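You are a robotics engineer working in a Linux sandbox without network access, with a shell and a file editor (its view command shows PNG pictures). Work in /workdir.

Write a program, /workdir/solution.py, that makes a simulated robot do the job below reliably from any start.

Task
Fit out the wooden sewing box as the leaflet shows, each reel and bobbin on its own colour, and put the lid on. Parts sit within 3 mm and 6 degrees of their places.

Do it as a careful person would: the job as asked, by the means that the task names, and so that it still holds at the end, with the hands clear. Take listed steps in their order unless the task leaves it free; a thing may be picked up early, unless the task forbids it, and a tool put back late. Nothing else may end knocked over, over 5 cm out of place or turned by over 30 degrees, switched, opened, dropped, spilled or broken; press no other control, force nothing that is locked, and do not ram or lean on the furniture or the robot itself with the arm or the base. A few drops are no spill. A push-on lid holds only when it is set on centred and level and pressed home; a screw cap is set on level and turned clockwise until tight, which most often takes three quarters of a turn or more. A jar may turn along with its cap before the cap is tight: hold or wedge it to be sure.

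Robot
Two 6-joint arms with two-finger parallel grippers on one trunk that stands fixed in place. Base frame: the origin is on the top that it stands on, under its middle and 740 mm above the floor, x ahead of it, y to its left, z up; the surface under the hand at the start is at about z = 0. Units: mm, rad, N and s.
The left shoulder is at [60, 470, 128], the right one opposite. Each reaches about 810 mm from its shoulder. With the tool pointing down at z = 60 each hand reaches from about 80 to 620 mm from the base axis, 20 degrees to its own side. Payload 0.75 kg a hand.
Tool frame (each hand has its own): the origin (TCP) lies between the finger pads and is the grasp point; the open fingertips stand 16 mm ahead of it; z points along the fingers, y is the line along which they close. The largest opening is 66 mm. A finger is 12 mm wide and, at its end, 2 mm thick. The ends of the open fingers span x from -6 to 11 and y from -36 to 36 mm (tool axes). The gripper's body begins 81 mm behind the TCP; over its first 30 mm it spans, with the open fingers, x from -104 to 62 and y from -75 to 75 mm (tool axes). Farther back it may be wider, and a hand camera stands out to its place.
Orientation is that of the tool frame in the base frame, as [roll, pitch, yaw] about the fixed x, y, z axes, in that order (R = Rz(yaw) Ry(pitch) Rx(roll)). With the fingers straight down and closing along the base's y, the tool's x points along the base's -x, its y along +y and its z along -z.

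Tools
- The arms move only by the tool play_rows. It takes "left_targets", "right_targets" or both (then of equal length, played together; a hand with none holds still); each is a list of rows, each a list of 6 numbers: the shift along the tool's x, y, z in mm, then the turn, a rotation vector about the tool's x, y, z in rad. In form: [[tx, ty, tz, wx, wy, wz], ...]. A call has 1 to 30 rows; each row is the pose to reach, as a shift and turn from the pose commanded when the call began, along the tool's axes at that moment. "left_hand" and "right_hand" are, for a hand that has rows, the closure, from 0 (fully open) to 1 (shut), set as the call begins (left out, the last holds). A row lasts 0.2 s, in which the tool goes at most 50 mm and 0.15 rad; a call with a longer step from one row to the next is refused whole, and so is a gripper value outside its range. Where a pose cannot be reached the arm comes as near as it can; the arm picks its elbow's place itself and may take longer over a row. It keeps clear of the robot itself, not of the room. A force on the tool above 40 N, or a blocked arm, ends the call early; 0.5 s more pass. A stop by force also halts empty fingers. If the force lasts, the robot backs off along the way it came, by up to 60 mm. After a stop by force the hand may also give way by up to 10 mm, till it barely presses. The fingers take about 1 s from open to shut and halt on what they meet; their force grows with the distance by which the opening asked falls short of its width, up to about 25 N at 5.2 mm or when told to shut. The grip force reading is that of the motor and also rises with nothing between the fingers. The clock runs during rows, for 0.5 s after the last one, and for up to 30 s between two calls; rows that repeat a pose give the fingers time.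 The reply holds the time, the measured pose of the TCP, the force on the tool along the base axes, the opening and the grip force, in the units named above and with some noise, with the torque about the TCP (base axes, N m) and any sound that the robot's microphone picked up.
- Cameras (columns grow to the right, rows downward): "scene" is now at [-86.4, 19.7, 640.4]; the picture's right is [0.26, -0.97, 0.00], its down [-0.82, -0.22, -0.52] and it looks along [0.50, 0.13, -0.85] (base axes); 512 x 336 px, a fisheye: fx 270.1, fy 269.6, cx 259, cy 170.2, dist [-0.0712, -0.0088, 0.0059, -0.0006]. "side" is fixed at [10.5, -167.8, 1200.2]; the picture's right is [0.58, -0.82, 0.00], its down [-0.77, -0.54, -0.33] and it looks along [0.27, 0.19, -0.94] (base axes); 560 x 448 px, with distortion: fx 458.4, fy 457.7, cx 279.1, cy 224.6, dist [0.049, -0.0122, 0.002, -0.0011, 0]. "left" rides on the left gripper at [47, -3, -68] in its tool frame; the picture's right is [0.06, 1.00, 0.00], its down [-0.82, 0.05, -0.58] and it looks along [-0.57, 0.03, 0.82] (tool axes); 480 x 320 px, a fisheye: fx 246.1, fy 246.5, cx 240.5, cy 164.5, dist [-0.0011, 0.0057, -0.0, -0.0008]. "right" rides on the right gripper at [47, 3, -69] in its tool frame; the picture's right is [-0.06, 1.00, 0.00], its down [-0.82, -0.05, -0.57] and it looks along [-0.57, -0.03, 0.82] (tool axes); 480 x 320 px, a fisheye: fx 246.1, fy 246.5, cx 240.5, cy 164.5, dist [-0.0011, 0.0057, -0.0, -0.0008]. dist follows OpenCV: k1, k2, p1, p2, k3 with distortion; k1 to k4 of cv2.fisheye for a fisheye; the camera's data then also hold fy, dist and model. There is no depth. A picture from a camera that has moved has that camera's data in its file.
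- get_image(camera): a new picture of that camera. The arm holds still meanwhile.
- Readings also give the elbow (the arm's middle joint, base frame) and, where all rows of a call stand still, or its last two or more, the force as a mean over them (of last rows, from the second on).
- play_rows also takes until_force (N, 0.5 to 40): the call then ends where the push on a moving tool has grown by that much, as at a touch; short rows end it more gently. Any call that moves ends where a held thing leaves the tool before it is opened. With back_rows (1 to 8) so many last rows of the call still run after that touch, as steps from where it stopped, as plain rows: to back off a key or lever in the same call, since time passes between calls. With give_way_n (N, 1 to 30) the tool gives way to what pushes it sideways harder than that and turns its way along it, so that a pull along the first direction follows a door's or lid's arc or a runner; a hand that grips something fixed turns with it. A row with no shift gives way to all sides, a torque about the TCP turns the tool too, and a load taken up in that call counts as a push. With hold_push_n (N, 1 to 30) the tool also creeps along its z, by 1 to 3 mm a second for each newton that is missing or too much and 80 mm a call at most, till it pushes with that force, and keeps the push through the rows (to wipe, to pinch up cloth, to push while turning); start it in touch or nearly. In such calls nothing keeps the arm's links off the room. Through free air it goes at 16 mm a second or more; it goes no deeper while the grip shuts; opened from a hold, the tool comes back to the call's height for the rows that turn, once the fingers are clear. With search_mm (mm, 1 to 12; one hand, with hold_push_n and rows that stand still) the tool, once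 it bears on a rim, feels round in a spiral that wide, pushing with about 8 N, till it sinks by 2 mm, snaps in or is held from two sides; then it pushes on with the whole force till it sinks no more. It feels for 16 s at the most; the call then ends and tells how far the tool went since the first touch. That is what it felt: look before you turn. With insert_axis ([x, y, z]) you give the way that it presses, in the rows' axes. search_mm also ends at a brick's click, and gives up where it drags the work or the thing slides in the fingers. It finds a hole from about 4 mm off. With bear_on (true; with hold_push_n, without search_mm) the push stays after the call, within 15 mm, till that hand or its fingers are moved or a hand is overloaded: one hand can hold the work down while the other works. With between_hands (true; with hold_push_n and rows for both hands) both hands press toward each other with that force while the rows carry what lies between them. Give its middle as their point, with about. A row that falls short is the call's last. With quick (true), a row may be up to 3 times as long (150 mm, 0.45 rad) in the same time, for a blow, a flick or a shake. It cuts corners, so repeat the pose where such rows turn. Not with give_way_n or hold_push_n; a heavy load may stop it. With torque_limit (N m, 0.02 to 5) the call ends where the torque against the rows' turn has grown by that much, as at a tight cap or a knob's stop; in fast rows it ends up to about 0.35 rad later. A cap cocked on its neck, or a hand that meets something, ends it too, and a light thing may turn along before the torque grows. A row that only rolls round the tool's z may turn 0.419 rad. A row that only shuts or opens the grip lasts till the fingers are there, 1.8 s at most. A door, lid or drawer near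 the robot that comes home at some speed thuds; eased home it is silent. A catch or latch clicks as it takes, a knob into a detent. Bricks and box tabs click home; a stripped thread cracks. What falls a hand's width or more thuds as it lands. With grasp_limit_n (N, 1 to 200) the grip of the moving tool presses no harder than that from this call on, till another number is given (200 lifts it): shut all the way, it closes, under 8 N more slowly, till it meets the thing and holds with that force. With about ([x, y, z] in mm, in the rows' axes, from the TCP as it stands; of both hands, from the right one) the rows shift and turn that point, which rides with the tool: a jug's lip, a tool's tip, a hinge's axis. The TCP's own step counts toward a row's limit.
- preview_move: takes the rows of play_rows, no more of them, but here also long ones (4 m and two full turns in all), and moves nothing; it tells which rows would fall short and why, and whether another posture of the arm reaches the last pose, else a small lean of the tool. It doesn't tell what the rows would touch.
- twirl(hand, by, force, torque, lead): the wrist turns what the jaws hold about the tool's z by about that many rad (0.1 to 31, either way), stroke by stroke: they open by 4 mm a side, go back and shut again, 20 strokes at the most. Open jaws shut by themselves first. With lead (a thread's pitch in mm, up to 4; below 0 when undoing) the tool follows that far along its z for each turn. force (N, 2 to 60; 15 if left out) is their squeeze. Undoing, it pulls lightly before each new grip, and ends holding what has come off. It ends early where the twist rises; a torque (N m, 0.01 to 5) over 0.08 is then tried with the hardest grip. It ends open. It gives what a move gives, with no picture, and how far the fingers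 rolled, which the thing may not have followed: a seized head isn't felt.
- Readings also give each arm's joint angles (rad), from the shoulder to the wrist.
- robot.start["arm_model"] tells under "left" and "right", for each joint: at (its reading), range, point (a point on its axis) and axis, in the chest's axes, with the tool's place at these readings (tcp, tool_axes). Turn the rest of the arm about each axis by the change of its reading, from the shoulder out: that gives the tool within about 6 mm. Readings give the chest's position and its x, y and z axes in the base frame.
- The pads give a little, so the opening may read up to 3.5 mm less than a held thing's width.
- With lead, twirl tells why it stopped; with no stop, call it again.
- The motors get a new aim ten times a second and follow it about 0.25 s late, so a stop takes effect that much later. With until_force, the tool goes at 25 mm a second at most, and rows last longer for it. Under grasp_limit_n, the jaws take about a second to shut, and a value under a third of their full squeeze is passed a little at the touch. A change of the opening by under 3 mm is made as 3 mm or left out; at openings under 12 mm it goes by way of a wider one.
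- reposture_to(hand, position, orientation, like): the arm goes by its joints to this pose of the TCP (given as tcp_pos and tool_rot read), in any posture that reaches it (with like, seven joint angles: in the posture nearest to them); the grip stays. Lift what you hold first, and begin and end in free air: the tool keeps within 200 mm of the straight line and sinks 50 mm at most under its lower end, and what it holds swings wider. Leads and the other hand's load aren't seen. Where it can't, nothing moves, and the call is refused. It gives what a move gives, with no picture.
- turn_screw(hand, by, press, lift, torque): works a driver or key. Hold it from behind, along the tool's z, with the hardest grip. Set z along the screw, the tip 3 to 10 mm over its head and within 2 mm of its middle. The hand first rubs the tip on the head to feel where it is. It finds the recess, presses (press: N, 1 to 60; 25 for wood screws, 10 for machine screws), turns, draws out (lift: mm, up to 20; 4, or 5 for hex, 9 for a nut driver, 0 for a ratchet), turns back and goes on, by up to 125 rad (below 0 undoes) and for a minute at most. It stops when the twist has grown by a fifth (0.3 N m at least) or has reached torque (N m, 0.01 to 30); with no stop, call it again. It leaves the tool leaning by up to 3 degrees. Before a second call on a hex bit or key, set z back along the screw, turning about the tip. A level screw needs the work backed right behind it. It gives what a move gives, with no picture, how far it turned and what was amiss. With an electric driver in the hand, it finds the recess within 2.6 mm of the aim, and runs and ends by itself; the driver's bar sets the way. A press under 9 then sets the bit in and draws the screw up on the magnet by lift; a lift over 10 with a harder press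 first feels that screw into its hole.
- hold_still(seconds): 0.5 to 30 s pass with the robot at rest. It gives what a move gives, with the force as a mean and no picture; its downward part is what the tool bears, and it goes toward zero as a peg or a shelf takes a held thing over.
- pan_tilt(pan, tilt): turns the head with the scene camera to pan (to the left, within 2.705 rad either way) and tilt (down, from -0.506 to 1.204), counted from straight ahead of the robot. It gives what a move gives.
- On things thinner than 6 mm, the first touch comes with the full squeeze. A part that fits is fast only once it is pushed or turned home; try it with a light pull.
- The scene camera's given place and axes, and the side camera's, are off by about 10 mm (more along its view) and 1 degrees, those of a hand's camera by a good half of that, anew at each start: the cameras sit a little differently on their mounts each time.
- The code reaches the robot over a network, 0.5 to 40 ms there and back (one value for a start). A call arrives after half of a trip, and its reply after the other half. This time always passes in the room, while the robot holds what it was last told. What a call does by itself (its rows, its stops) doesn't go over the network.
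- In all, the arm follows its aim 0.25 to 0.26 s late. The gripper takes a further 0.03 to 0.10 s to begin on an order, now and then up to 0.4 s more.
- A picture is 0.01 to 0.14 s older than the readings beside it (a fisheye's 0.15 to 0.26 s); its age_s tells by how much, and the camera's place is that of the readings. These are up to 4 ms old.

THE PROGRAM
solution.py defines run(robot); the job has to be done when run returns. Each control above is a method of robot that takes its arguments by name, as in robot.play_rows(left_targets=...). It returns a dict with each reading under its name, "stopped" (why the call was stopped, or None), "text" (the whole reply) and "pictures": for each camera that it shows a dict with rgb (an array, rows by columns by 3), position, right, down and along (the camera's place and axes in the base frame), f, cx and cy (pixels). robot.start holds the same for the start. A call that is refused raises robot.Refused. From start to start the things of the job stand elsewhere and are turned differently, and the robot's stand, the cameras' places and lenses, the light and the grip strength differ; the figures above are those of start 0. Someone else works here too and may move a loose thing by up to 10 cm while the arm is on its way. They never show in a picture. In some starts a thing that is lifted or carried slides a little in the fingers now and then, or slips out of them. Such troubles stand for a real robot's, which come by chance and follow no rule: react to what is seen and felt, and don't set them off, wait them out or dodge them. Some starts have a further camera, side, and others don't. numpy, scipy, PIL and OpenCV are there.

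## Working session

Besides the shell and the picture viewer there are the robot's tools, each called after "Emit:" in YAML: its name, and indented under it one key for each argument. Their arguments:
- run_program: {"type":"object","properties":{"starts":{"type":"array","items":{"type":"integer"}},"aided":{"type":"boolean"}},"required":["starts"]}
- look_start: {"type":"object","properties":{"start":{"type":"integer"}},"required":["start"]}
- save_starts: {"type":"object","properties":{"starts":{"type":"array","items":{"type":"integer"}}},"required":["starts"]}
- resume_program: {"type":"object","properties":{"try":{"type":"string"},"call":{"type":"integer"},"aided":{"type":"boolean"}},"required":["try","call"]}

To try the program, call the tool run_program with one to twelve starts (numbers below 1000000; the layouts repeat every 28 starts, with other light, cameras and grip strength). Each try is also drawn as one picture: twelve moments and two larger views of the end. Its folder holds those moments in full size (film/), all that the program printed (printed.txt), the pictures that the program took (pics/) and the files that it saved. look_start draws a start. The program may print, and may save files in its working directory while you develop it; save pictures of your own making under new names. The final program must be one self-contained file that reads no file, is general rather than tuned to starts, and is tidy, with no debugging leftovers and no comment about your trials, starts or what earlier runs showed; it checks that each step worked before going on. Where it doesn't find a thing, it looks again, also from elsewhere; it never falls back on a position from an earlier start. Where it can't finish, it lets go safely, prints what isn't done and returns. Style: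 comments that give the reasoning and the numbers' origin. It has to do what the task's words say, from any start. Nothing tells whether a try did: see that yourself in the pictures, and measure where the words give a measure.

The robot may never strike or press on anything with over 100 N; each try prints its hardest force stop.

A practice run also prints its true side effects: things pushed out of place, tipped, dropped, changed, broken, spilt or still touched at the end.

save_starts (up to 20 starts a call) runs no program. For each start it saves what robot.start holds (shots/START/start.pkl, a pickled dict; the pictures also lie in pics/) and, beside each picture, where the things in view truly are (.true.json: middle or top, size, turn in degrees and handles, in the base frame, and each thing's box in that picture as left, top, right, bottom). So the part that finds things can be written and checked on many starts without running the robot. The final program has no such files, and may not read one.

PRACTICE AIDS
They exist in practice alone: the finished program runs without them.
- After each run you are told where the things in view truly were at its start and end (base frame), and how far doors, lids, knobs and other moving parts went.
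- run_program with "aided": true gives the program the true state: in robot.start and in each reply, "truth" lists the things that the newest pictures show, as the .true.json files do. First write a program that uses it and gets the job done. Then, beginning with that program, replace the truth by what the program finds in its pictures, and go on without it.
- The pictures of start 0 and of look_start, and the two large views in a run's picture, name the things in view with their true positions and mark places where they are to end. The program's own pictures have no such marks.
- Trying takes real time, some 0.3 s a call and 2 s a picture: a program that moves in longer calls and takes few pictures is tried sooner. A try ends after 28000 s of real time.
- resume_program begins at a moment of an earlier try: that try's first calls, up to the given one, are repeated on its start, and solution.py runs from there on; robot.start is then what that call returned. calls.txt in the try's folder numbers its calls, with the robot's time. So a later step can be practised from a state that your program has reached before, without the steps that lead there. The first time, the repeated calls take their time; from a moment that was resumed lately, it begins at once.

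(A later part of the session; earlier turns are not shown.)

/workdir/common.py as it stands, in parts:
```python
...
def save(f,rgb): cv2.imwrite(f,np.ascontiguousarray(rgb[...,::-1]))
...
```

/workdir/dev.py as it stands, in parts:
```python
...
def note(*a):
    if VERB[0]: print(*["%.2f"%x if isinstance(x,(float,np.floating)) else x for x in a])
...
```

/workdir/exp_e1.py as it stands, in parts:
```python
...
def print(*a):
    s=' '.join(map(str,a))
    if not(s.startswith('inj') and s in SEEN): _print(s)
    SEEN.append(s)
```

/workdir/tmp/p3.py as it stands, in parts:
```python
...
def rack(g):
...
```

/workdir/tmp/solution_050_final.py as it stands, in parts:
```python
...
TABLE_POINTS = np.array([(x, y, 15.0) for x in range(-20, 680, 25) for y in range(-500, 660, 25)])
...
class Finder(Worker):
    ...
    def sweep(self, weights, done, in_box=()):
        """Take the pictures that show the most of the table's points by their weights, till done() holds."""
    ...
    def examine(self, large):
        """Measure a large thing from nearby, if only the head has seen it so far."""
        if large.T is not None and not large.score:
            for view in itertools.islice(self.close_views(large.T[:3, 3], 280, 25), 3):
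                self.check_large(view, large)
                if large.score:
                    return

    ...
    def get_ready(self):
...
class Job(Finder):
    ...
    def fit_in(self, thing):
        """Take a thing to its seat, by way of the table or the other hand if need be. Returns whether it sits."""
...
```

```bash
cd /workdir && cat > exp_open.py <<'EOF'
def run2(robot):
    job=Job(robot);*parts,lid=job.room.kit
    job.get_ready()
    job.sweep(np.ones(len(TABLE_POINTS), np.float32), lambda: all(t.score > t.shape.clear for t in parts[3:]))
    for large in (job.room.board, lid, job.room.rack): job.examine(large)
    note('long',parts[0].T[:3,3],job.room.rack.score)
    job.fit_in(parts[0])
    print('long seated',parts[0].seated)
EOF
./build exp_open.py; sed -n 1,195p src/g_match.py; sed -n 1,149p src/c_fit.py
```

```text
# ----------------------------------------------------------------------------------------------
# Searching a picture for a shape
# ----------------------------------------------------------------------------------------------
def level_grid(centre, half, grain):
    """Points of a level square round centre, grain mm apart: half of them to each side."""
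    x, y = np.mgrid[-half:half + 1, -half:half + 1] * float(grain)
    return np.stack([x, y, 0 * x], -1) + centre


def extent(group):
    """The middle and the level radius of a group [(shape, pose), ...], and the height of its top."""
    corners = np.array([(i, j, k) for i in (-1, 1) for j in (-1, 1) for k in (-1, 1)])
    P = np.vstack([apply(T, s[:3] + corners * (s[3:6] + s[6] * np.array([1, 1, 0])))
                   for shape, T in group for s in np.array(shape.solids)])
    middle = (P.min(0) + P.max(0)) / 2
    return middle, norm((P - middle)[:, :2], axis=1).max(), P[:, 2].max()


def explain(view, scene):
    """Draw a scene as the view should show it, at half size, and keep the tones that it leaves unexplained."""
    uv = np.stack(np.mgrid[0.5:view.h:2, 0.5:view.w:2][::-1], -1)
    shown = view.sees(uv, 0)
    colour, view.behind = np.tile(np.float32(TABLE), (*shown.shape, 1)), np.full(shown.shape, -2)
    _, colour[shown], view.behind[shown] = cast(scene, view.T[:3, 3], view.rays(uv[shown]) @ view.T[:3, :3].T)
    view.drawn = tone(cv2.resize(cv2.GaussianBlur(colour, (0, 0), 0.5), (view.w, view.h))).astype(np.float32)
    rest = tone(view.smooth).astype(np.float32) - view.drawn
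    # The bare table, where there is some within reach, tells the brightness and the colour cast.
    P = view.on_level(uv, 0)
    bare = (view.behind == -1) & (P[..., 0] > 0) & (P[..., 0] < 680) & (np.abs(P[..., 1] - 30) < 520)
    view.rest = (rest - np.median(rest[::2, ::2][bare if bare.sum() > 500 else shown], axis=0)) * view.free[..., None]
    view.behind = view.behind.repeat(2, 0).repeat(2, 1)


def match(view, group, poses, reach, grain, others=()):
    """Slide drawings of a group of shapes, in poses at about one place, over what is unexplained in the view.

    Both are laid on a level through the group's middle, where a shift of the thing is one of its picture.
    Returns the best correlation and pose within reach mm for each, the best first."""
    scenes = [[(shape, T @ place) for shape, place in group] for T in poses]
    eye, found, play = view.T[:3, 3], [], int(reach / grain)
    middle, radius, top = extent(sum(scenes, []))
    slant = norm((middle - eye)[:2]) / max(eye[2] - top, 30)
    half = int((radius + min(slant * (top - middle[2]), radius)) / grain) + 3
    size, rays = (2 * half + 1,) * 2, unit(level_grid(middle, half, grain).reshape(-1, 3) - eye)
    far, backdrop, _ = cast(others, eye, rays)
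    uv = view.project(level_grid(middle, half + play, grain))
    seen = view.sample(uv, view.rest) * view.sees(uv)[..., None].astype(np.float32)
    layers = [np.ascontiguousarray(a) for a in (*seen.transpose(2, 0, 1), (seen ** 2).sum(2))]
    for T, scene in zip(poses, scenes):
        near, colour, which = cast(scene, eye, rays)
        own = ((which >= 0) & (near < far)).reshape(size)
        if own.sum() < 20:
            continue
        drawn = (tone(colour) - tone(backdrop)).reshape(*size, 3) * own[..., None]
        drawn = cv2.GaussianBlur(drawn.astype(np.float32), (0, 0), 0.7)
        # The thing and a seam of three points round it count; what lies farther off may be anything.
        mask = cv2.dilate(own.astype(np.float32), cv2.getStructuringElement(cv2.MORPH_ELLIPSE, (7, 7)))
        drawn = (drawn - drawn[mask > 0].mean(0)) * mask[..., None]
        sums = [cv2.matchTemplate(a, mask, cv2.TM_CCORR) for a in layers]
        spread, own_spread = sums[3] - (sums[0] ** 2 + sums[1] ** 2 + sums[2] ** 2) / mask.sum(), (drawn ** 2).sum()
        # A picture with less than 0.7 of the drawing's contrast is not made up for.
        score = cv2.matchTemplate(seen, drawn, cv2.TM_CCORR) / np.sqrt(own_spread * np.maximum(spread, own_spread / 2))
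        i, j = np.unravel_index(score.argmax(), score.shape)
        found.append((score[i, j], shifted(T, np.array([i - play, j - play, 0]) * grain)))
    return sorted(found, key=lambda f: -f[0])


def presence(view, shape, T, scene):
    """How much of the contrast that a part at T would add to an explained view is in it.

    That is over a third where the part is there, and less where it isn't, even on a spot of its own colour."""
    eye = view.T[:3, 3]
    P = level_grid(apply(T, UP * shape.height / 2), 24, max(shape.width, shape.height) / 24).reshape(-1, 3)
    rays, uv = unit(P - eye), view.project(P)
    drawn = tone(cast([(shape, T), *scene], eye, rays)[1]) - tone(cast(scene, eye, rays)[1])
    near = (cv2.dilate(np.uint8(drawn.any(1)).reshape(49, 49), np.ones((5, 5))).ravel() > 0) & view.sees(uv)
    drawn = (drawn - drawn[near].sum(0) / max(near.sum(), 1)) * near[:, None]
    return (view.sample(uv, view.rest) * drawn).sum() / ((drawn ** 2).sum() + 1e-6)


def sharp_edges(view):
    """For each pixel, how clearly a sharp edge passes (0 to 1), as a complex number with twice its angle.

    Doubling makes dark-to-light and light-to-dark alike; what counts as clear is set by the picture's grain."""
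    if view.sharp is None:
        light = np.log(view.smooth.sum(2) + 36)
        light = cv2.GaussianBlur(light, (0, 0), 0.7) - cv2.GaussianBlur(light, (0, 0), 2.2)
        slope = cv2.Sobel(light, -1, 1, 0) + 1j * cv2.Sobel(light, -1, 0, 1)
        view.sharp = slope ** 2 / (np.abs(slope) ** 2 + (2 * np.median(np.abs(slope[view.free]))) ** 2) * view.free
    return view.sharp


def match_outline(view, shape, poses, reach, others=()):
    """As match, for a shiny thing: its shades change with the light, so only its outline counts."""
    found = []
    for T in poses:
        edges, middle = visible_edges(view, shape, T, others, 1.5), apply(T, (0, 0, shape.height / 2))
        if len(edges) < 20:
            continue
        uv, _, across = edges.where(T)
        play = int(reach * view.f / norm(middle - view.T[:3, 3]))
        slides = np.mgrid[-play:play + 1, -play:play + 1].reshape(2, -1).T
        col, row = (np.round(uv).astype(int) + slides[:, None]).T
        score = ((across @ (1, -1j)) ** 2 @ sharp_edges(view)[row.clip(0, view.h - 1), col.clip(0, view.w - 1)]).real
        place = view.on_level(view.project(middle) + slides[score.argmax()], middle[2])
        found.append((score.max() / len(uv), shifted(T, place - middle)))
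    return sorted(found, key=lambda f: -f[0])


def grown(mask, pixels):
    return cv2.dilate(mask.astype(np.uint8), cv2.getStructuringElement(cv2.MORPH_ELLIPSE, (2 * pixels + 1,) * 2)) > 0


def peaks(strength, apart, least):
    """The rows and columns of a picture's peaks, the highest first."""
    rows, cols = np.nonzero((strength == cv2.dilate(strength, np.ones((int(apart) | 1,) * 2))) & (strength > least))
    order = np.argsort(-strength[rows, cols])
    return rows[order], cols[order]


def blobs(view, usable, part):
    """Pixels of an explained view round which a part's colour suits better than the drawing's, the clearest first."""
    # Brightness counts for little, as shadows change it too; at half size that is quick and exact enough.
    rest, drawn = view.rest[::2, ::2] * np.float32((0.6, 1, 1)), view.drawn[::2, ::2]
    expected = np.float32((tone(np.array(part.colour) * 0.85) - drawn) * (0.6, 1, 1))
    along = (rest * expected).sum(2)
    likeness = np.clip(2 * along / ((expected ** 2).sum(2) + 0.01), 0, 1)
    likeness *= np.clip((along / (norm(rest, axis=2) * norm(expected, axis=2) + 1e-6) - 0.7) / 0.25, 0, 1)
    size = part.width * view.f / max(view.T[2, 3], 100) / 8
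    near, wide = (cv2.GaussianBlur(likeness * (usable & view.free)[::2, ::2], (0, 0), s) for s in (size, 3 * size))
    rows, cols = peaks(near - wide, 5 * size, 0.08)
    return 2.0 * np.c_[cols, rows]


def drawn_edges(view):
    return grown(norm(cv2.morphologyEx(view.drawn, cv2.MORPH_GRADIENT, np.ones((3, 3))), axis=2) > 0.06, 2)


def glints(view, usable):
    """Pixels of an explained view round which lie sharp edges that the drawing lacks, the clearest first."""
    # The robot's own parts are black, under a third as bright as the table.
    black = grown(~grown(view.rest[..., 0] + view.drawn[..., 0] > tone(np.array(TABLE) / 3)[0], 5), 10)
    weight = (usable & ~drawn_edges(view) & ~black & ~grown(~view.free, 3)).astype(np.float32)
    size, sharp = np.clip(1500 / view.T[2, 3], 4, 10), sharp_edges(view) * weight
    # A thing's outline runs all ways; what runs one way only is a long edge or the wood's grain.
    all_ways, real, imaginary = (cv2.GaussianBlur(np.float32(a), (0, 0), size)
                                 for a in (np.abs(sharp) ** 3, sharp.real, sharp.imag))
    rows, cols = peaks(all_ways - 0.5 * np.hypot(real, imaginary), 4 * size, 0.05)
    return np.c_[cols, rows].astype(float)


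def turned_about(T, turns):
    return [step(T, np.r_[0, 0, 0, 0, 0, turn]) for turn in turns]


def find_wall(view, axis, scene):
    """Where the bright table ends at a dark wall, ahead (axis 0) or to the left (axis 1); or None."""
    across, along = np.arange(480.0, 900, 3), np.arange(-500.0 if axis == 0 else 0, 700, 10)
    P = np.zeros((len(along), len(across), 3))
    P[..., axis], P[..., 1 - axis] = across, along[:, None]
    uv = view.project(P)
    light, shown = np.log(view.sample(uv).sum(2) + 30), view.sees(uv)
    shown &= (cast(scene, view.T[:3, 3], unit(P.reshape(-1, 3) - view.T[:3, 3]))[2] < 0).reshape(shown.shape)
    both = shown[:, :-6] & shown[:, 6:]
    fall = (np.clip(light[:, :-6] - light[:, 6:], -0.4, 0.4) * both).sum(0) / np.maximum(both.sum(0), 20)
    fall = np.convolve(fall, np.ones(5) / 5, "same")
    return across[fall.argmax() + 3] if fall.max() > 0.15 else None


def scattered(poses, count, shift, turn, random):
    """Each pose as it is, and count - 1 times shifted and turned at random along its own axes."""
    steps = np.tile(np.eye(4), (len(poses) * count, 1, 1))
    steps[:, :3, :3] = Rotation.from_rotvec(random.normal(size=(len(steps), 3)) * turn).as_matrix()
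    steps[:, :3, 3] = random.normal(size=(len(steps), 3)) * shift
    steps[::count] = np.eye(4)
    return np.repeat(poses, count, 0) @ steps


def clues(view, colour):
    """For each pixel of an explained view: the sharp edge that the drawing lacks, and whether colour suits better."""
    sharp, hue = sharp_edges(view) * np.where(drawn_edges(view), 0.15, 1), (tone(colour) - view.drawn)[..., 1:]
    better = np.clip((hue * (2 * view.rest[..., 1:] - hue)).sum(2) / 0.06, -1, 1)
    return np.float32(np.dstack([sharp.real, sharp.imag, better]) * ~grown(~view.free, 2)[..., None])


def match_plate(view, image, lines, poses):
    """How well clues suit each pose of a plate, whose lines are its two ends, its long edges and two on its face."""
    uv = view.pixels(placed(np.float32(inv(view.T) @ poses), np.float32(lines.reshape(-1, 3))))
    uv = uv.reshape(len(poses), len(lines), -1, 2)
    along, uv = np.diff(uv, axis=2) @ (1, 1j), np.round((uv[:, :, 1:] + uv[:, :, :-1]) / 2).astype(int)
    seen = np.pad(image, ((1, 1), (1, 1), (0, 0)))[uv[..., 1].clip(-1, view.h) + 1, uv[..., 0].clip(-1, view.w) + 1]
    edges = -(np.conj(along) ** 2 / (np.abs(along) ** 2 + 1) * (seen[..., :2] @ (1, 1j))).real.mean(2)
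    return edges[:, :4] @ (0.16, 0.16, 0.34, 0.34) + 0.3 * seen[:, 4:, :, 2].mean((1, 2))


# ----------------------------------------------------------------------------------------------
# Fitting a shape's edges to a picture
# ----------------------------------------------------------------------------------------------
# Brightness and two colour differences of log RGB. Shadows change only the first, so it counts less.
OPPONENT = np.array([[0.2, 0.2, 0.2], [0.9, -0.9, 0.0], [0.45, 0.45, -0.9]]).T


def tone(rgb):
    return np.log(np.asarray(rgb, np.float32) + 12) @ OPPONENT


class Edges:
    """Points P with tangents D on a thing's edges, and the change of tone expected across each.

    Across those marked either_way the change may also go the other way; where none is given, any clear
    change will do. That goes for all edges of a shiny thing, which mirrors what is round it."""

    def __init__(self, view, P, D, change, either_way=False, shiny=False):
        self.view, self.P, self.D, self.change, self.shiny = view, P, D, change, shiny
        self.either_way, self.vague = np.zeros(len(P), bool) | either_way, ~change.any(1)

    def __len__(self):
        return len(self.P)

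    def where(self, T):
        uv = self.view.project(apply(T, self.P))
        along = unit(self.view.project(apply(T, self.P + 0.1 * self.D)) - uv)
        return uv, along, along[:, ::-1] * (1, -1)

    def profiles(self, T, reach):
        """Every half pixel across each edge: how fast the picture changes, and how well that suits."""
        uv, along, across = self.where(T)
        s = np.arange(-reach - 1.0, reach + 1.1, 0.5)
        line = uv[:, None] + across[:, None] * s[None, :, None]
        rgb = sum(self.view.sample(line + k * along[:, None]) for k in (-1.0, 0.0, 1.0)) / 3
        slope = rgb[:, 2:] - rgb[:, :-2]
        change = (slope / (rgb[:, 1:-1] + 12)) @ OPPONENT
        likeness = (unit(change) * unit(self.change)[:, None]).sum(2)
        likeness[self.either_way] = np.abs(likeness[self.either_way])
        # The edge lies where the plain values change fastest; the logarithm's peak is off to the dark side.
        strength = norm((slope / (rgb.mean(1, keepdims=True) + 12)) @ OPPONENT, axis=2)
        clear = np.minimum(1, norm(change, axis=2) / (0.1 * norm(self.change, axis=1) + 1e-6)[:, None])
        good = np.clip((likeness - 0.3) / 0.5, 0, 1) * clear
        good[self.vague] = np.clip(norm(change[self.vague], axis=2) / 0.04 - 0.4, 0, 1)
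        if self.shiny:
            # Less the slope of its surroundings (2.5 px), a soft shadow leaves nothing.
            change = np.float32(change[..., 0])
            strength = np.abs(change - cv2.GaussianBlur(change, (0, 1), 5, sigmaY=0.01)) * 2
            good = np.clip(strength / 0.015 - 0.4, 0, 1)
        return s[1:-1], strength, good * self.view.sees(line[:, 1:-1])

    def measure(self, T, reach):
        """For each edge the normal of the plane through the camera in which it is seen, and a weight."""
        s, strength, good = self.profiles(T, reach)
        inner = strength[:, 1:-1]
        peak = (inner >= strength[:, :-2]) & (inner > strength[:, 2:])
        score = peak * good[:, 1:-1] * np.sqrt(inner) * np.exp(-0.5 * (s[1:-1] / reach) ** 2)
        k, i, found = score.argmax(1) + 1, np.arange(len(self)), score.max(1) > 0
        a, b, c = strength[i, k - 1], strength[i, k], strength[i, k + 1]
        offset = s[k] + 0.25 * (a - c) / np.minimum(a - 2 * b + c, -1e-9) * found
        uv, along, across = self.where(T)
        uv = uv + across * offset[:, None]
        plane = unit(np.cross(self.view.rays(uv), self.view.rays(uv + along)))
        return plane @ self.view.T[:3, :3].T, found * good[i, k] ** 2

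    def misfit(self, T, plane):
        """The edges' distances from their planes in pixels, and how a step of T changes them."""
        P = apply(T, self.P)
        ray = P - self.view.T[:3, 3]
        plane = plane * (self.view.f / norm(ray, axis=1))[:, None]
        return (plane * ray).sum(1), np.c_[plane, np.cross(P - T[:3, 3], plane)]

    def suits(self, T, reach, moves):
        """How well the edges suit the picture after each of many moves of their pixels (moves x edges x 2)."""
        s, strength, good = self.profiles(T, reach)
        good = cv2.GaussianBlur((good * np.minimum(strength / 0.1, 1)).astype(np.float32), (0, 1), 2.5, sigmaY=0.01)
        k = np.round((np.einsum("mei,ei->me", moves, self.where(T)[2]) - s[0]) * 2).astype(int)
        return good[np.arange(len(self)), np.clip(k, 0, len(s) - 1)].mean(1)

    def slid(self, T, reach, turns=(0.0,)):
        """T after the slide and turn across the picture, within reach pixels, that suits the edges best."""
        uv, grid = self.where(T)[0], np.arange(-reach, reach + 0.1, 1.5, np.float32)
        slides, best = np.stack(np.meshgrid(grid, grid), -1).reshape(-1, 1, 2), (-1, None)
        for turn in turns:
            moves = slides + np.float32(turn * (uv - uv.mean(0))[:, ::-1] * (1, -1))
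            score = self.suits(T, 1.5 * reach, moves)
            best = max(best, (score.max(), moves[score.argmax()]), key=lambda b: b[0])
        R = Rotation.align_vectors(self.view.rays(uv + best[1]), self.view.rays(uv))[0].as_matrix()
        return self.view.T @ pose(R=R) @ inv(self.view.T) @ T


def visible_edges(view, shape, T, others=(), spacing=2.5, whole=False):
    """The edges of a shape at T that the view should show clearly, with the others in the way.

    With whole, all of its outline counts, whatever lies behind it."""
    eye, to_camera = view.T[:3, 3], inv(view.T) @ T
    P, D = shape.edges(apply(inv(T), eye), spacing)
    Q = apply(to_camera, P)
    uv = view.pixels(Q)
    along = view.pixels(apply(to_camera, P + 0.1 * D)) - uv
    # An edge seen nearly end on (under 0.2 of its full size) has no clear direction.
    keep = view.sees(uv, 3) & (norm(along, axis=1) > 0.02 * view.f / norm(Q, axis=1))
    P, D, Q, uv, across = P[keep], D[keep], Q[keep], uv[keep], unit(along[keep])[:, ::-1] * (1, -1)
    scene = [(shape, T), *others]
    keep = cast(scene, eye, unit(Q) @ view.T[:3, :3].T)[0] > norm(Q, axis=1) - 0.7
    P, D, uv, across = P[keep], D[keep], uv[keep], across[keep]
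    sides = np.vstack([uv + k * across for k in (-1.6, -0.4, 0.4, 1.6)])
    _, colour, which = cast(scene, eye, view.rays(sides) @ view.T[:3, :3].T)
    colour, own = tone(colour).reshape(4, -1, 3), which.reshape(4, -1)[1:3] == 0
    change, outline = colour[2] - colour[1], own[0] != own[1]
    # Another edge within 1.6 px would pull this one aside; a change under 0.1 is lost in the grain.
    crowding = norm(colour[0] - colour[1], axis=1) + norm(colour[3] - colour[2], axis=1)
    keep = own.any(0) & (norm(change, axis=1) > 0.1) & (crowding < 0.6 * norm(change, axis=1))
    if whole or shape.shiny:
        keep, change[outline] = keep | outline, 0
    keep &= view.sees(uv + 3 * across) & view.sees(uv - 3 * across)
    return Edges(view, P[keep], D[keep], change[keep], outline[keep] & shape.dull, shape.shiny)


class Fit:
    """The pose T at which a thing's edges suit the pictures best.

    edges_at(T) lists the Edges in each picture, prior is the information (6 x 6) that the first
    guess carries, and each reach is one round that seeks the edges within so many pixels.
    The result holds the pictures' own information, the number of edges and the share that was met."""

    def __init__(self, edges_at, guess, prior, reaches=(6, 3, 2), begin=None):
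        self.T, self.info, self.count, self.share = guess if begin is None else begin, np.zeros((6, 6)), 0, 0.0
        for reach in reaches:
            seen = [(e, *e.measure(self.T, reach)) for e in edges_at(self.T) if len(e)]
            if not seen:
                self.info, self.count, self.share = np.zeros((6, 6)), 0, 0.0
                return
            good = np.concatenate([w for _, _, w in seen])
            for _ in range(5):
                r, J = (np.concatenate(a) for a in zip(*(e.misfit(self.T, plane) for e, plane, _ in seen)))
                # Cauchy weights. Neighbours share their errors, so each edge counts as good to 1 px only.
                w = good / (1 + (4 * r / reach) ** 2)
                self.info = J.T * w @ J
                pull = J.T @ (w * r) + prior @ gap(self.T, guess)
                self.T = step(self.T, -np.linalg.solve(self.info + prior, pull))
            self.count, self.share = len(r), np.mean((good > 0.3) & (np.abs(r) < 1))


def information(shift, turn):
    """The information of a pose known to so many mm and rad (one number each, or one for each axis)."""
    return np.diag(1 / np.r_[np.ones(3) * shift, np.ones(3) * turn] ** 2)
```

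Emit:
run_program:
  starts: [190]
  aided: true

```text
start 190: the program ran to its end; ended at 213 s after 165 calls; force stops 0; side effects: none; picture: runs/052_start190/film.png
truly, at the start (base frame, mm): wooden sewing box middle [320.0, -35.0, 34.0], turned -12.0 degrees; long divider middle [360.0, -257.0, 30.0], turned 1.0 degrees; short divider middle [359.0, -225.0, 30.0], turned 1.0 degrees; short divider middle [358.0, -194.0, 30.0], turned 1.0 degrees; red cotton reel middle [455.0, 152.0, 14.0], turned -134.0 degrees; red plastic bobbin middle [354.0, 215.0, 21.0], turned -90.0 degrees; blue cotton reel middle [141.0, 309.0, 22.0], turned -176.0 degrees; blue plastic bobbin middle [354.0, 395.0, 21.0], turned -90.0 degrees; green cotton reel middle [187.0, 174.0, 22.0], turned -96.0 degrees; green plastic bobbin middle [354.0, 335.0, 21.0], turned -90.0 degrees; yellow cotton reel middle [546.0, 409.0, 22.0], turned 56.0 degrees; yellow plastic bobbin middle [354.0, 275.0, 21.0], turned -90.0 degrees; pincushion middle [230.0, 488.0, 18.0], turned -115.0 degrees; round tape measure middle [298.0, 231.0, 19.0], turned -96.0 degrees; silver thimble middle [342.0, 151.0, 11.0], turned -42.0 degrees; needle case middle [548.0, 314.0, 25.0], turned 67.0 degrees
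truly, at the end (base frame, mm): wooden sewing box middle [320.0, -35.0, 34.0], turned -12.0 degrees; long divider middle [320.0, -35.0, 32.0], turned 168.0 degrees; short divider middle [358.0, -224.0, 30.0], turned 1.0 degrees; short divider middle [358.0, -192.0, 30.0], turned 1.0 degrees; red cotton reel middle [455.0, 152.0, 14.0], turned -134.0 degrees; red plastic bobbin middle [354.0, 215.0, 21.0], turned -90.0 degrees; blue cotton reel middle [141.0, 309.0, 22.0], turned -176.0 degrees; blue plastic bobbin middle [354.0, 395.0, 21.0], turned -90.0 degrees; green cotton reel middle [187.0, 174.0, 22.0], turned -96.0 degrees; green plastic bobbin middle [354.0, 335.0, 21.0], turned -90.0 degrees; yellow cotton reel middle [546.0, 409.0, 22.0], turned 56.0 degrees; yellow plastic bobbin middle [354.0, 275.0, 21.0], turned -90.0 degrees; pincushion middle [230.0, 488.0, 18.0], turned -115.0 degrees; round tape measure middle [298.0, 231.0, 19.0], turned -96.0 degrees; silver thimble middle [342.0, 151.0, 11.0], turned -42.0 degrees; needle case middle [548.0, 314.0, 25.0], turned 67.0 degrees
long seated True
cpu 35 pictures 43
```

```bash
cd /workdir && cp tmp/solution_050_final.py solution.py; grep -n -E "rack|==|refit|grasp|load|sits|there|arrive|attempts" runs/052_start190/notes.txt; ls runs/051_start190/pics | grep png | head -60 | tr '\n' ' '; cat runs/051_start190/pics/003_left.json; sed -n 1,170p runs/051_start190/calls.txt | awk '{printf "%s:%s:%s ", $1,$2,substr($4,1,4)}'
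```

```text
2:  2 rack 0.86
19: 13 rack 0.86
34: 16 large rack 40 0.65 0.54 160 0.94 [ 0.  -0.5]
35: 16 large rack 40 0.65 0.51 184 0.53 [-30.9  -1. ]
48: 18 large rack 40 0.59 0.54 280 0.78 [0.3 2.8]
49: 18 large rack 40 0.59 0.45 266 0.63 [0.3 3. ]
52: 19 large rack 40 0.46 0.35 166 0.37 [-42.7  -4.9]
53: 19 large rack 40 0.46 0.40 184 0.33 [-44.5  -4.9]
54: 19 large rack 125 0.46 0.39 193 0.32 [-57.6  -5.2]
55: 19 large rack 125 0.46 0.45 221 0.29 [-58.8  -5.3]
67: 22 == long divider right seat 4.90 [ 348.9 -257.6    8. ] 0.00
68: 23 large rack 40 0.46 0.35 154 0.44 [22.8 -3.8]
69: 23 large rack 40 0.46 0.27 136 0.38 [38.8 -3.6]
70: 23 large rack 125 0.46 0.38 147 0.31 [78.6 -3. ]
71: 23 large rack 125 0.46 0.31 139 0.18 [73.3 -2.9]
72: 23 refit long divider 52 0.65 [ 0.9 -4.7  0.8]
73: 24 refit long divider 52 0.87 [0.6 0.3 0.3]
74: 24 grasp [-0.8  1.  -0.4] 2.90
75: 25 load 39 0.97 0.97 [ 0.2 -0.1  0.1 -0.3 -0.  -0.1] w 2.90
78: 26 load 49 0.88 0.88 [-0.1 -0.  -0.   0.1  0.   0.2] w 2.90
80: 29 load 232 0.76 0.76 [ 0.3 -0.   0.  -0.1  0.   0.1] w 2.90
81: 29 arrive [(828, (0.88)), (1154, (0.86))]
82: 31 load 237 0.76 0.76 [ 0.   0.   0.  -0.1 -0.1  0. ] w 2.90
85: 33 load 264 0.78 0.78 [-0.2 -0.  -0.1  0.2 -0.1  0. ] w 2.90
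87: 35 load 246 0.68 0.68 [-0.2 -0.3  1.2  0.2 -0.5 -0.1] w 2.90
90: 37 load 280 0.77 0.77 [-0.1  0.4 -1.3 -0.1  0.6  0.3] w 2.90
92: 39 load 276 0.83 0.83 [ 0.2 -0.   0.2  0.1 -0.1 -0. ] w 2.90
95: 41 load 211 0.83 0.83 [-0.3 -0.  -0.1 -0.1 -0.1 -0.1] w 2.90
97: 41 attempts 2
98: 42 sits long divider 1 77 0.44 0.35 0.30 0.75 0.32
99: 42 there True
100: 43 sits long divider 2 224 0.80 0.75 0.39 0.88 0.73
101: 43 there True
000_left.png 000_right.png 000_scene.png 000_side.png 003_left.png 007_right.png 010_scene.png 013_left.png 016_left.png 019_left.png 021_left.png 024_left.png 028_left.png 032_right.png 035_right.png 038_right.png 040_right.png 043_right.png 047_right.png 052_left.png 054_left.png 057_left.png 060_left.png 064_left.png 069_right.png 072_right.png 074_right.png 077_right.png 080_left.png 083_left.png 085_left.png 095_right.png 098_right.png 1010_right.png 1011_left.png 1014_right.png 1015_left.png 1028_right.png 1029_left.png 1032_right.png 1033_left.png 1045_right.png 1046_left.png 1049_right.png 1050_left.png 1065_right.png 1066_left.png 1069_right.png 1070_left.png 1084_right.png 1085_left.png 1088_right.png 1089_left.png 109_right.png 1101_right.png 1102_left.png 1105_right.png 1106_left.png 1118_right.png 1119_left.png {"position": [270.6, 417.8, 309.5], "right": [-0.0578, 0.9983, 0.0009], "down": [0.8156, 0.0467, 0.5768], "along": [0.5758, 0.034, -0.8169], "f": 246.1, "cx": 240.5, "cy": 164.5, "fy": 246.5, "dist": [-0.0011, 0.0057, -0.0, -0.0008], "model": "fisheye", "age_s": 0.244}1:0.8:repo 2:2.5:play 3:2.5:get_ 4:3.4:repo 5:5.2:play 6:5.2:get_ 7:6.5:pan_ 8:7.5:hold 9:7.5:get_ 10:14.5:play 11:14.5:get_ 12:20.1:play 13:20.1:get_ 14:25.3:play 15:25.4:get_ 16:28.6:play 17:28.6:get_ 18:32.2:play 19:32.2:get_ 20:37.2:play 21:38.1:play 22:38.2:get_ 23:43.0:play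 24:46.0:play 25:46.0:get_ 26:51.5:play 27:51.5:get_ 28:56.6:play 29:56.6:get_ 30:60.1:play 31:60.1:get_ 32:65.1:play 33:65.1:get_ 34:70.5:play 35:73.0:play 36:73.0:get_ 37:76.7:play 38:82.3:play 39:82.3:get_ 40:86.6:play 41:86.6:get_ 42:93.7:play 43:93.7:get_ 44:99.0:play 45:99.1:get_ 46:104.9:play 47:107.6:play 48:107.6:get_ 49:112.4:play 50:113.5:play 51:116.4:play 52:116.4:get_ 53:120.4:play 54:120.4:get_ 55:124.5:play 56:124.5:get_ 57:127.6:play 58:127.6:get_ 59:130.4:play 60:133.6:play 61:133.6:get_ 62:138.0:play 63:138.0:get_ 64:143.1:play 65:143.1:get_ 66:147.2:play 67:148.5:play 68:148.5:prev 69:148.5:prev 70:153.1:play 71:155.6:play 72:155.7:prev 73:155.7:get_ 74:157.5:play 75:158.8:play 76:158.8:get_ 77:159.7:play 78:160.4:play 79:161.1:play 80:161.9:play 81:162.6:play 82:163.3:play 83:164.4:play 84:165.2:play 85:166.9:play 86:166.9:get_ 87:169.2:play 88:169.2:get_ 89:174.0:play 90:174.0:get_ 91:174.6:get_ 92:174.7:get_ 93:175.7:play 94:177.0:play 95:177.0:get_ 96:177.1:get_ 97:178.1:play 98:178.8:play 99:179.5:play 100:180.3:play 101:181.0:play 102:181.7:play 103:182.4:play 104:183.2:play 105:183.9:play 106:184.6:play 107:185.4:play 108:186.1:play 109:186.8:play 110:187.6:play 111:188.3:play 112:189.0:play 113:190.1:play 114:190.2:get_ 115:190.2:get_ 116:191.2:play 117:192.0:play 118:192.7:play 119:193.4:play 120:194.2:play 121:195.3:play 122:195.3:get_ 123:195.4:get_ 124:196.4:play 125:197.1:play 126:197.8:play 127:198.6:play 128:199.3:play 129:200.0:play 130:200.8:play 131:201.5:play 132:202.2:play 133:203.0:play 134:203.7:play 135:204.4:play 136:205.1:play 137:205.9:play 138:206.6:play 139:207.3:play 140:208.1:play 141:209.0:play 142:209.7:play 143:210.4:play 144:211.2:play 145:211.9:play 146:212.6:play 147:213.3:play 148:214.1:play 149:215.2:play 150:215.2:get_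 151:215.3:get_ 152:216.5:play 153:218.2:play 154:218.2:get_ 155:222.3:play 156:225.3:play 157:225.3:get_ 158:229.8:play 159:229.8:get_ 160:232.9:play 161:232.9:get_ 162:234.8:play 163:234.9:prev 164:234.9:prev 165:238.2:play 166:238.2:prev 167:238.3:get_ 168:239.8:play 169:241.2:play 170:241.2:get_ 
```

```bash
cd /workdir && python - <<'EOF'
import glob,re
from PIL import Image,ImageDraw
fs=sorted(glob.glob('runs/051_start190/pics/*.png'),key=lambda f:int(f.split('/')[-1].split('_')[0]))
fs=[f for f in fs if 10<=int(f.split('/')[-1].split('_')[0])<=112 and 'left' not in f]
print([f.split('/')[-1] for f in fs])
T=Image.new('RGB',(480*4,320*4))
for i,f in enumerate(fs[:16]):
    im=Image.open(f).convert('RGB').resize((480,320))
    if 'scene' not in f: im=im.rotate(180)
    ImageDraw.Draw(im).text((4,4),f.split('/')[-1],fill=(255,255,0));T.paste(im,((i%4)*480,(i//4)*320))
T.save('tmp/r190.png')
EOF
sed -n 1,60p src/d_chain.py; cat src/g_box.py; grep -n "def look" -A22 src/f_arm.py; cat dev.py
```

```text
['010_scene.png', '032_right.png', '035_right.png', '038_right.png', '040_right.png', '043_right.png', '047_right.png', '069_right.png', '072_right.png', '074_right.png', '077_right.png', '095_right.png', '098_right.png', '109_right.png', '111_right.png']
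# ----------------------------------------------------------------------------------------------
# The arms' geometry (from robot.start["arm_model"] and the task's figures)
# ----------------------------------------------------------------------------------------------
SHOULDER = {"left": np.array([60.0, 470.0, 128.0]), "right": np.array([60.0, -470.0, 128.0])}
ELBOW_OUT, UPPER_ARM, FOREARM, HAND = 59.5, 300.0, 300.0, 199.8
# Of the seven readings the third is idle, and the left arm counts its turns about z the other way.
JOINTS = [0, 1, 3, 4, 5, 6]
SENSE = {"left": np.array([-1, 1, 1, -1, 1, -1]), "right": np.ones(6)}
# The joints' ranges, less a margin for the lead that the aim needs. Past 1.34 rad toward the
# middle the robot holds its waist back for its own safety; the elbow and the wrist stay bent.
RANGE = {"left": np.array([[-1.32, -1.73, 0.36, -2.97, 0.2, -2.97], [1.2, 1.14, 3.0, 2.97, 2.14, 2.97]]),
         "right": np.array([[-1.2, -1.73, 0.36, -2.97, 0.2, -2.97], [1.32, 1.14, 3.0, 2.97, 2.14, 2.97]])}
CAMERA = {"left": pose((47, -3, -68.85), rot((-0.4903, -0.4616, 1.4586))),
          "right": pose((47, 2.9, -68.5), rot((-0.4689, -0.4979, 1.5734)))}


def chain(side, q):
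    """The tool's pose, and a point on each joint's axis with that axis."""
    R, p, points, axes = np.eye(3), SHOULDER[side], [], []
    links = ((0, 0, 0), (ELBOW_OUT, 0, UPPER_ARM), (0, 0, FOREARM), (0, 0, 0), (0, 0, 0), (0, 0, HAND))
    for angle, k, link in zip(q, (2, 1, 1, 2, 1, 2), links):
        points.append(p)
        axes.append(R[:, k])
        R = R @ rot(np.eye(3)[k] * angle)
        p = p + R @ link
    return pose(p, R), np.array(points), np.array(axes)


def jacobian(side, q, point):
    """How a point that rides with the tool shifts, and the tool turns, with each joint."""
    _, points, axes = chain(side, q)
    return np.c_[np.cross(axes, point - points), axes].T


def joints_for(side, T):
    """The elbow-up joint angles for one or many tool poses; NaN where the wrist is out of reach."""
    wrist = T[..., :3, 3] - HAND * T[..., :3, 2] - SHOULDER[side]
    out, high, upper = np.hypot(wrist[..., 0], wrist[..., 1]), wrist[..., 2], np.hypot(ELBOW_OUT, UPPER_ARM)
    cos = (out ** 2 + high ** 2 - upper ** 2 - FOREARM ** 2) / (2 * upper * FOREARM)
    bend, crook = np.arccos(np.where(np.abs(cos) < 1, cos, np.nan)), np.arctan2(ELBOW_OUT, UPPER_ARM)
    waist = np.arctan2(wrist[..., 1], wrist[..., 0])
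    shoulder = np.arctan2(out, high) - np.arctan2(FOREARM * np.sin(bend), upper + FOREARM * np.cos(bend)) - crook
    c, s = np.cos(waist)[..., None], np.sin(waist)[..., None]
    x, y, z = c * T[..., 0, :3] + s * T[..., 1, :3], c * T[..., 1, :3] - s * T[..., 0, :3], T[..., 2, :3]
    c, s = np.cos(shoulder + bend + crook)[..., None], np.sin(shoulder + bend + crook)[..., None]
    x, z = c * x - s * z, s * x + c * z
    return np.stack([waist, shoulder, bend + crook, np.arctan2(y[..., 2], x[..., 2]),
                     np.arccos(np.clip(z[..., 2], -1, 1)), np.arctan2(z[..., 1], -z[..., 0])], -1)


def slack(side, q):
    """How far the joints are from the nearest end of a range; below zero where they are past it."""
    return np.nan_to_num(np.minimum(q - RANGE[side][0], RANGE[side][1] - q).min(-1), nan=-1.0)


def pointing(yaw=0.0, tilt=0.0):
    """The tool's axes: the hand camera looks toward yaw, and the fingers swing that way by tilt."""
    return rot((0, 0, yaw)) @ rot((0, np.pi - tilt, 0))


def see_box(rig, arm, view, others=(), slide=0, least=0.55):
    """Fit the box to a hand camera's picture and calibrate by it.

    Returns the fit, or None if less than the given share of the box's edges is found."""
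    view.T, guess = rig.camera(arm.side, view.q), rig.box()
    seen = inv(view.T) @ guess

    def misfit(x):
        return gap(rig.camera(arm.side, view.q, x) @ seen, rig.box(x))

    # What the calibration can't explain: 0.3 mm and 1 mrad at the camera.
    lever = np.eye(6)
    lever[:3, 3:] = -skew(guess[:3, 3] - view.T[:3, 3])
    play = lever @ np.linalg.inv(information(0.3, 0.001)) @ lever.T
    J = rig.slope(misfit, rig.x)[1]
    prior = np.linalg.inv(J @ rig.P @ J.T + play + np.linalg.inv(information((3, 3, 0.1), (1e-4, 1e-4, 0.02))))
    fit = Fit(lambda T: [visible_edges(view, BOX, T, others)], guess, prior, (4, 2))
    if slide or fit.count > 150 and fit.share < 0.62:
        # In a posture that the calibration hasn't met, the box may show some 15 px off.
        edges = visible_edges(view, BOX, guess, others, 5)
        turns = np.arange(-5, 6) * 0.015 if slide else (-0.015, 0, 0.015)
        if len(edges) > 50:
            fit = max(fit, Fit(lambda T: [visible_edges(view, BOX, T, others)], guess, prior, (10, 6, 3, 2),
                               edges.slid(guess, slide or 16, turns)), key=lambda f: f.share)
    if fit.count < 150 or fit.share < least:
        return None
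    seen, noise = inv(view.T) @ fit.T, np.linalg.inv(fit.info + information(50, 0.2)) + play
    rig.loosen_box(0.1)
    # By chance, six degrees of freedom give over 25 once in 3000 pictures: more likely the box has been moved.
    if rig.surprise(misfit, noise) > 25:
        rig.loosen_box(10)
    rig.learn(misfit, noise)
    view.box_seen = seen
    anchor(rig, arm, view)
    return fit


def anchor(rig, arm, view):
    """Near the box, the picture tells better where the hand is than the calibration does."""
    if view.box_seen is not None:
        view.T = rig.box() @ inv(view.box_seen)
        arm.tweak = view.T @ inv(rig.camera(arm.side, view.q))


239:    def look(self):
240-        """A picture from the hand's camera, with the fingers masked out."""
241-        if self.rested < 3:
242-            self.play([self.aim] * (3 - self.rested))
243-        view = View(self.robot.get_image(camera=self.side)["pictures"][self.side])
244-        view.q, view.T = self.q, self.tweak @ self.rig.camera(self.side, self.q)
245-        hidden = np.zeros((view.h, view.w), np.uint8)
246-        for corners in self.fingers(BLADE) + self.fingers(KNUCKLE):
247-            P = (corners[:, None, None] + np.linspace(0, 1, 5)[:, None] * (corners - corners[:, None])[:, :, None])
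248-            uv = view.pixels(apply(inv(self.rig.mount(self.side)), P.reshape(-1, 3)))
249-            cv2.fillConvexPoly(hidden, cv2.convexHull(np.round(uv).astype(np.int32)), 1)
250-        view.free = view.lens & (cv2.dilate(hidden, np.ones((3, 3))) == 0)
251-        return view
252-
253-    def learn_mount(self, view):
254-        """Find the camera's place on the hand from the two long edges of each finger. Returns whether they show."""
255-        P, D, change = [], [], []
256-        for a, b, inward in (((-1.9, 0.05, 16), (-12.85, 3.1, -14), -1), ((8.4, 2.1, 16), (14.3, 15.5, -14), 1)):
257-            ends = self.fingers(np.array([a, b], float))
258-            for k, (a, b) in zip((-1, 1), ends):
259-                P.append(a + np.outer(np.linspace(0.05, 0.9, 25), b - a))
260-                D.append(np.tile(unit(b - a), (25, 1)))
261-                change.append(np.tile(k * inward * (tone(TABLE) - tone(BLACK)), (25, 1)))
import glob,sys,time
VERB=[0]
def note(*a):
    if VERB[0]: print(*["%.2f"%x if isinstance(x,(float,np.floating)) else x for x in a])
sys.path.insert(0,'/workdir')
for _f in sorted(glob.glob('/workdir/src/[a-y]_*.py')): exec(compile(open(_f).read(),_f,'exec'))
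import pickle,json
from common import start,truth,save,tile,big
np.set_printoptions(suppress=True,linewidth=170,precision=2)
def render(view,scene,sub=1):
    r,c=np.mgrid[:view.h*sub,:view.w*sub];uv=(np.stack([c,r],-1).reshape(-1,2)+.5)/sub-.5
    out=[cast(scene,view.T[:3,3],view.rays(u)@view.T[:3,:3].T)[1] for u in np.array_split(uv,10*sub*sub)]
    return np.clip(np.vstack(out),0,255).reshape(view.h*sub,view.w*sub,3).astype(np.uint8)
def dots(im,uv,s,col=(0,255,255),r=1):
    for u in uv: cv2.circle(im,tuple(np.round(((u+.5)*s-.5)*8).astype(int).tolist()),r*8,col,-1,cv2.LINE_AA,3)
    return im
def overlay(view,scene,s=2,im=None,gain=1.2,spacing=2.5,others=[]):
    im=big(np.clip(view.rgb*gain,0,255).astype(np.uint8),s) if im is None else im
    for i,(sh,T) in enumerate(scene):
        e=visible_edges(view,sh,T,scene[:i]+scene[i+1:]+others,spacing);dots(im,view.project(apply(T,e.P)),s)
    return im
class Fake:
    def __init__(s,st): s.start=st;s.pics=st.get('pictures')
    def get_image(s,camera): return dict(pictures=s.pics)
def from_truth(room,tr):
    """put things where the truth says (dev only)"""
    seen=set();shorts=[]
    by={t.name:t for t in room.kit}
    for t in tr:
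        n=t['name'];c=np.array(t['centre'],float);yaw=t['yaw']*DEG
        if 'box' in n: room.rig.put_box(flat_pose(c[0],c[1],0,yaw),5);continue
        if n=='long divider':
            T=flat_pose(c[0],c[1],8,yaw);by[n].T=T;room.rack.T=T@flat_pose(0,32,-8)
            for th,y in zip(room.kit[1:3],(32,64)): th.T=T@flat_pose(0,y)
            continue
        if n=='short divider': continue
        th=by[n.replace(' cotton','').replace(' plastic','').replace('round ','').replace('silver ','')]
        R=rot((0,0,yaw+np.pi/2))@rot((0,t.get('tilt',0)*DEG,0));th.T=pose(c-R[:,2]*th.shape.height/2,R)
    a,b=by['red bobbin'].T[:3,3],by['blue bobbin'].T[:3,3];d=b-a;m=(a+b)/2
    room.board.T=flat_pose(m[0],m[1],0,np.arctan2(d[1],d[0])-np.pi/2)@flat_pose(-8,0)
```

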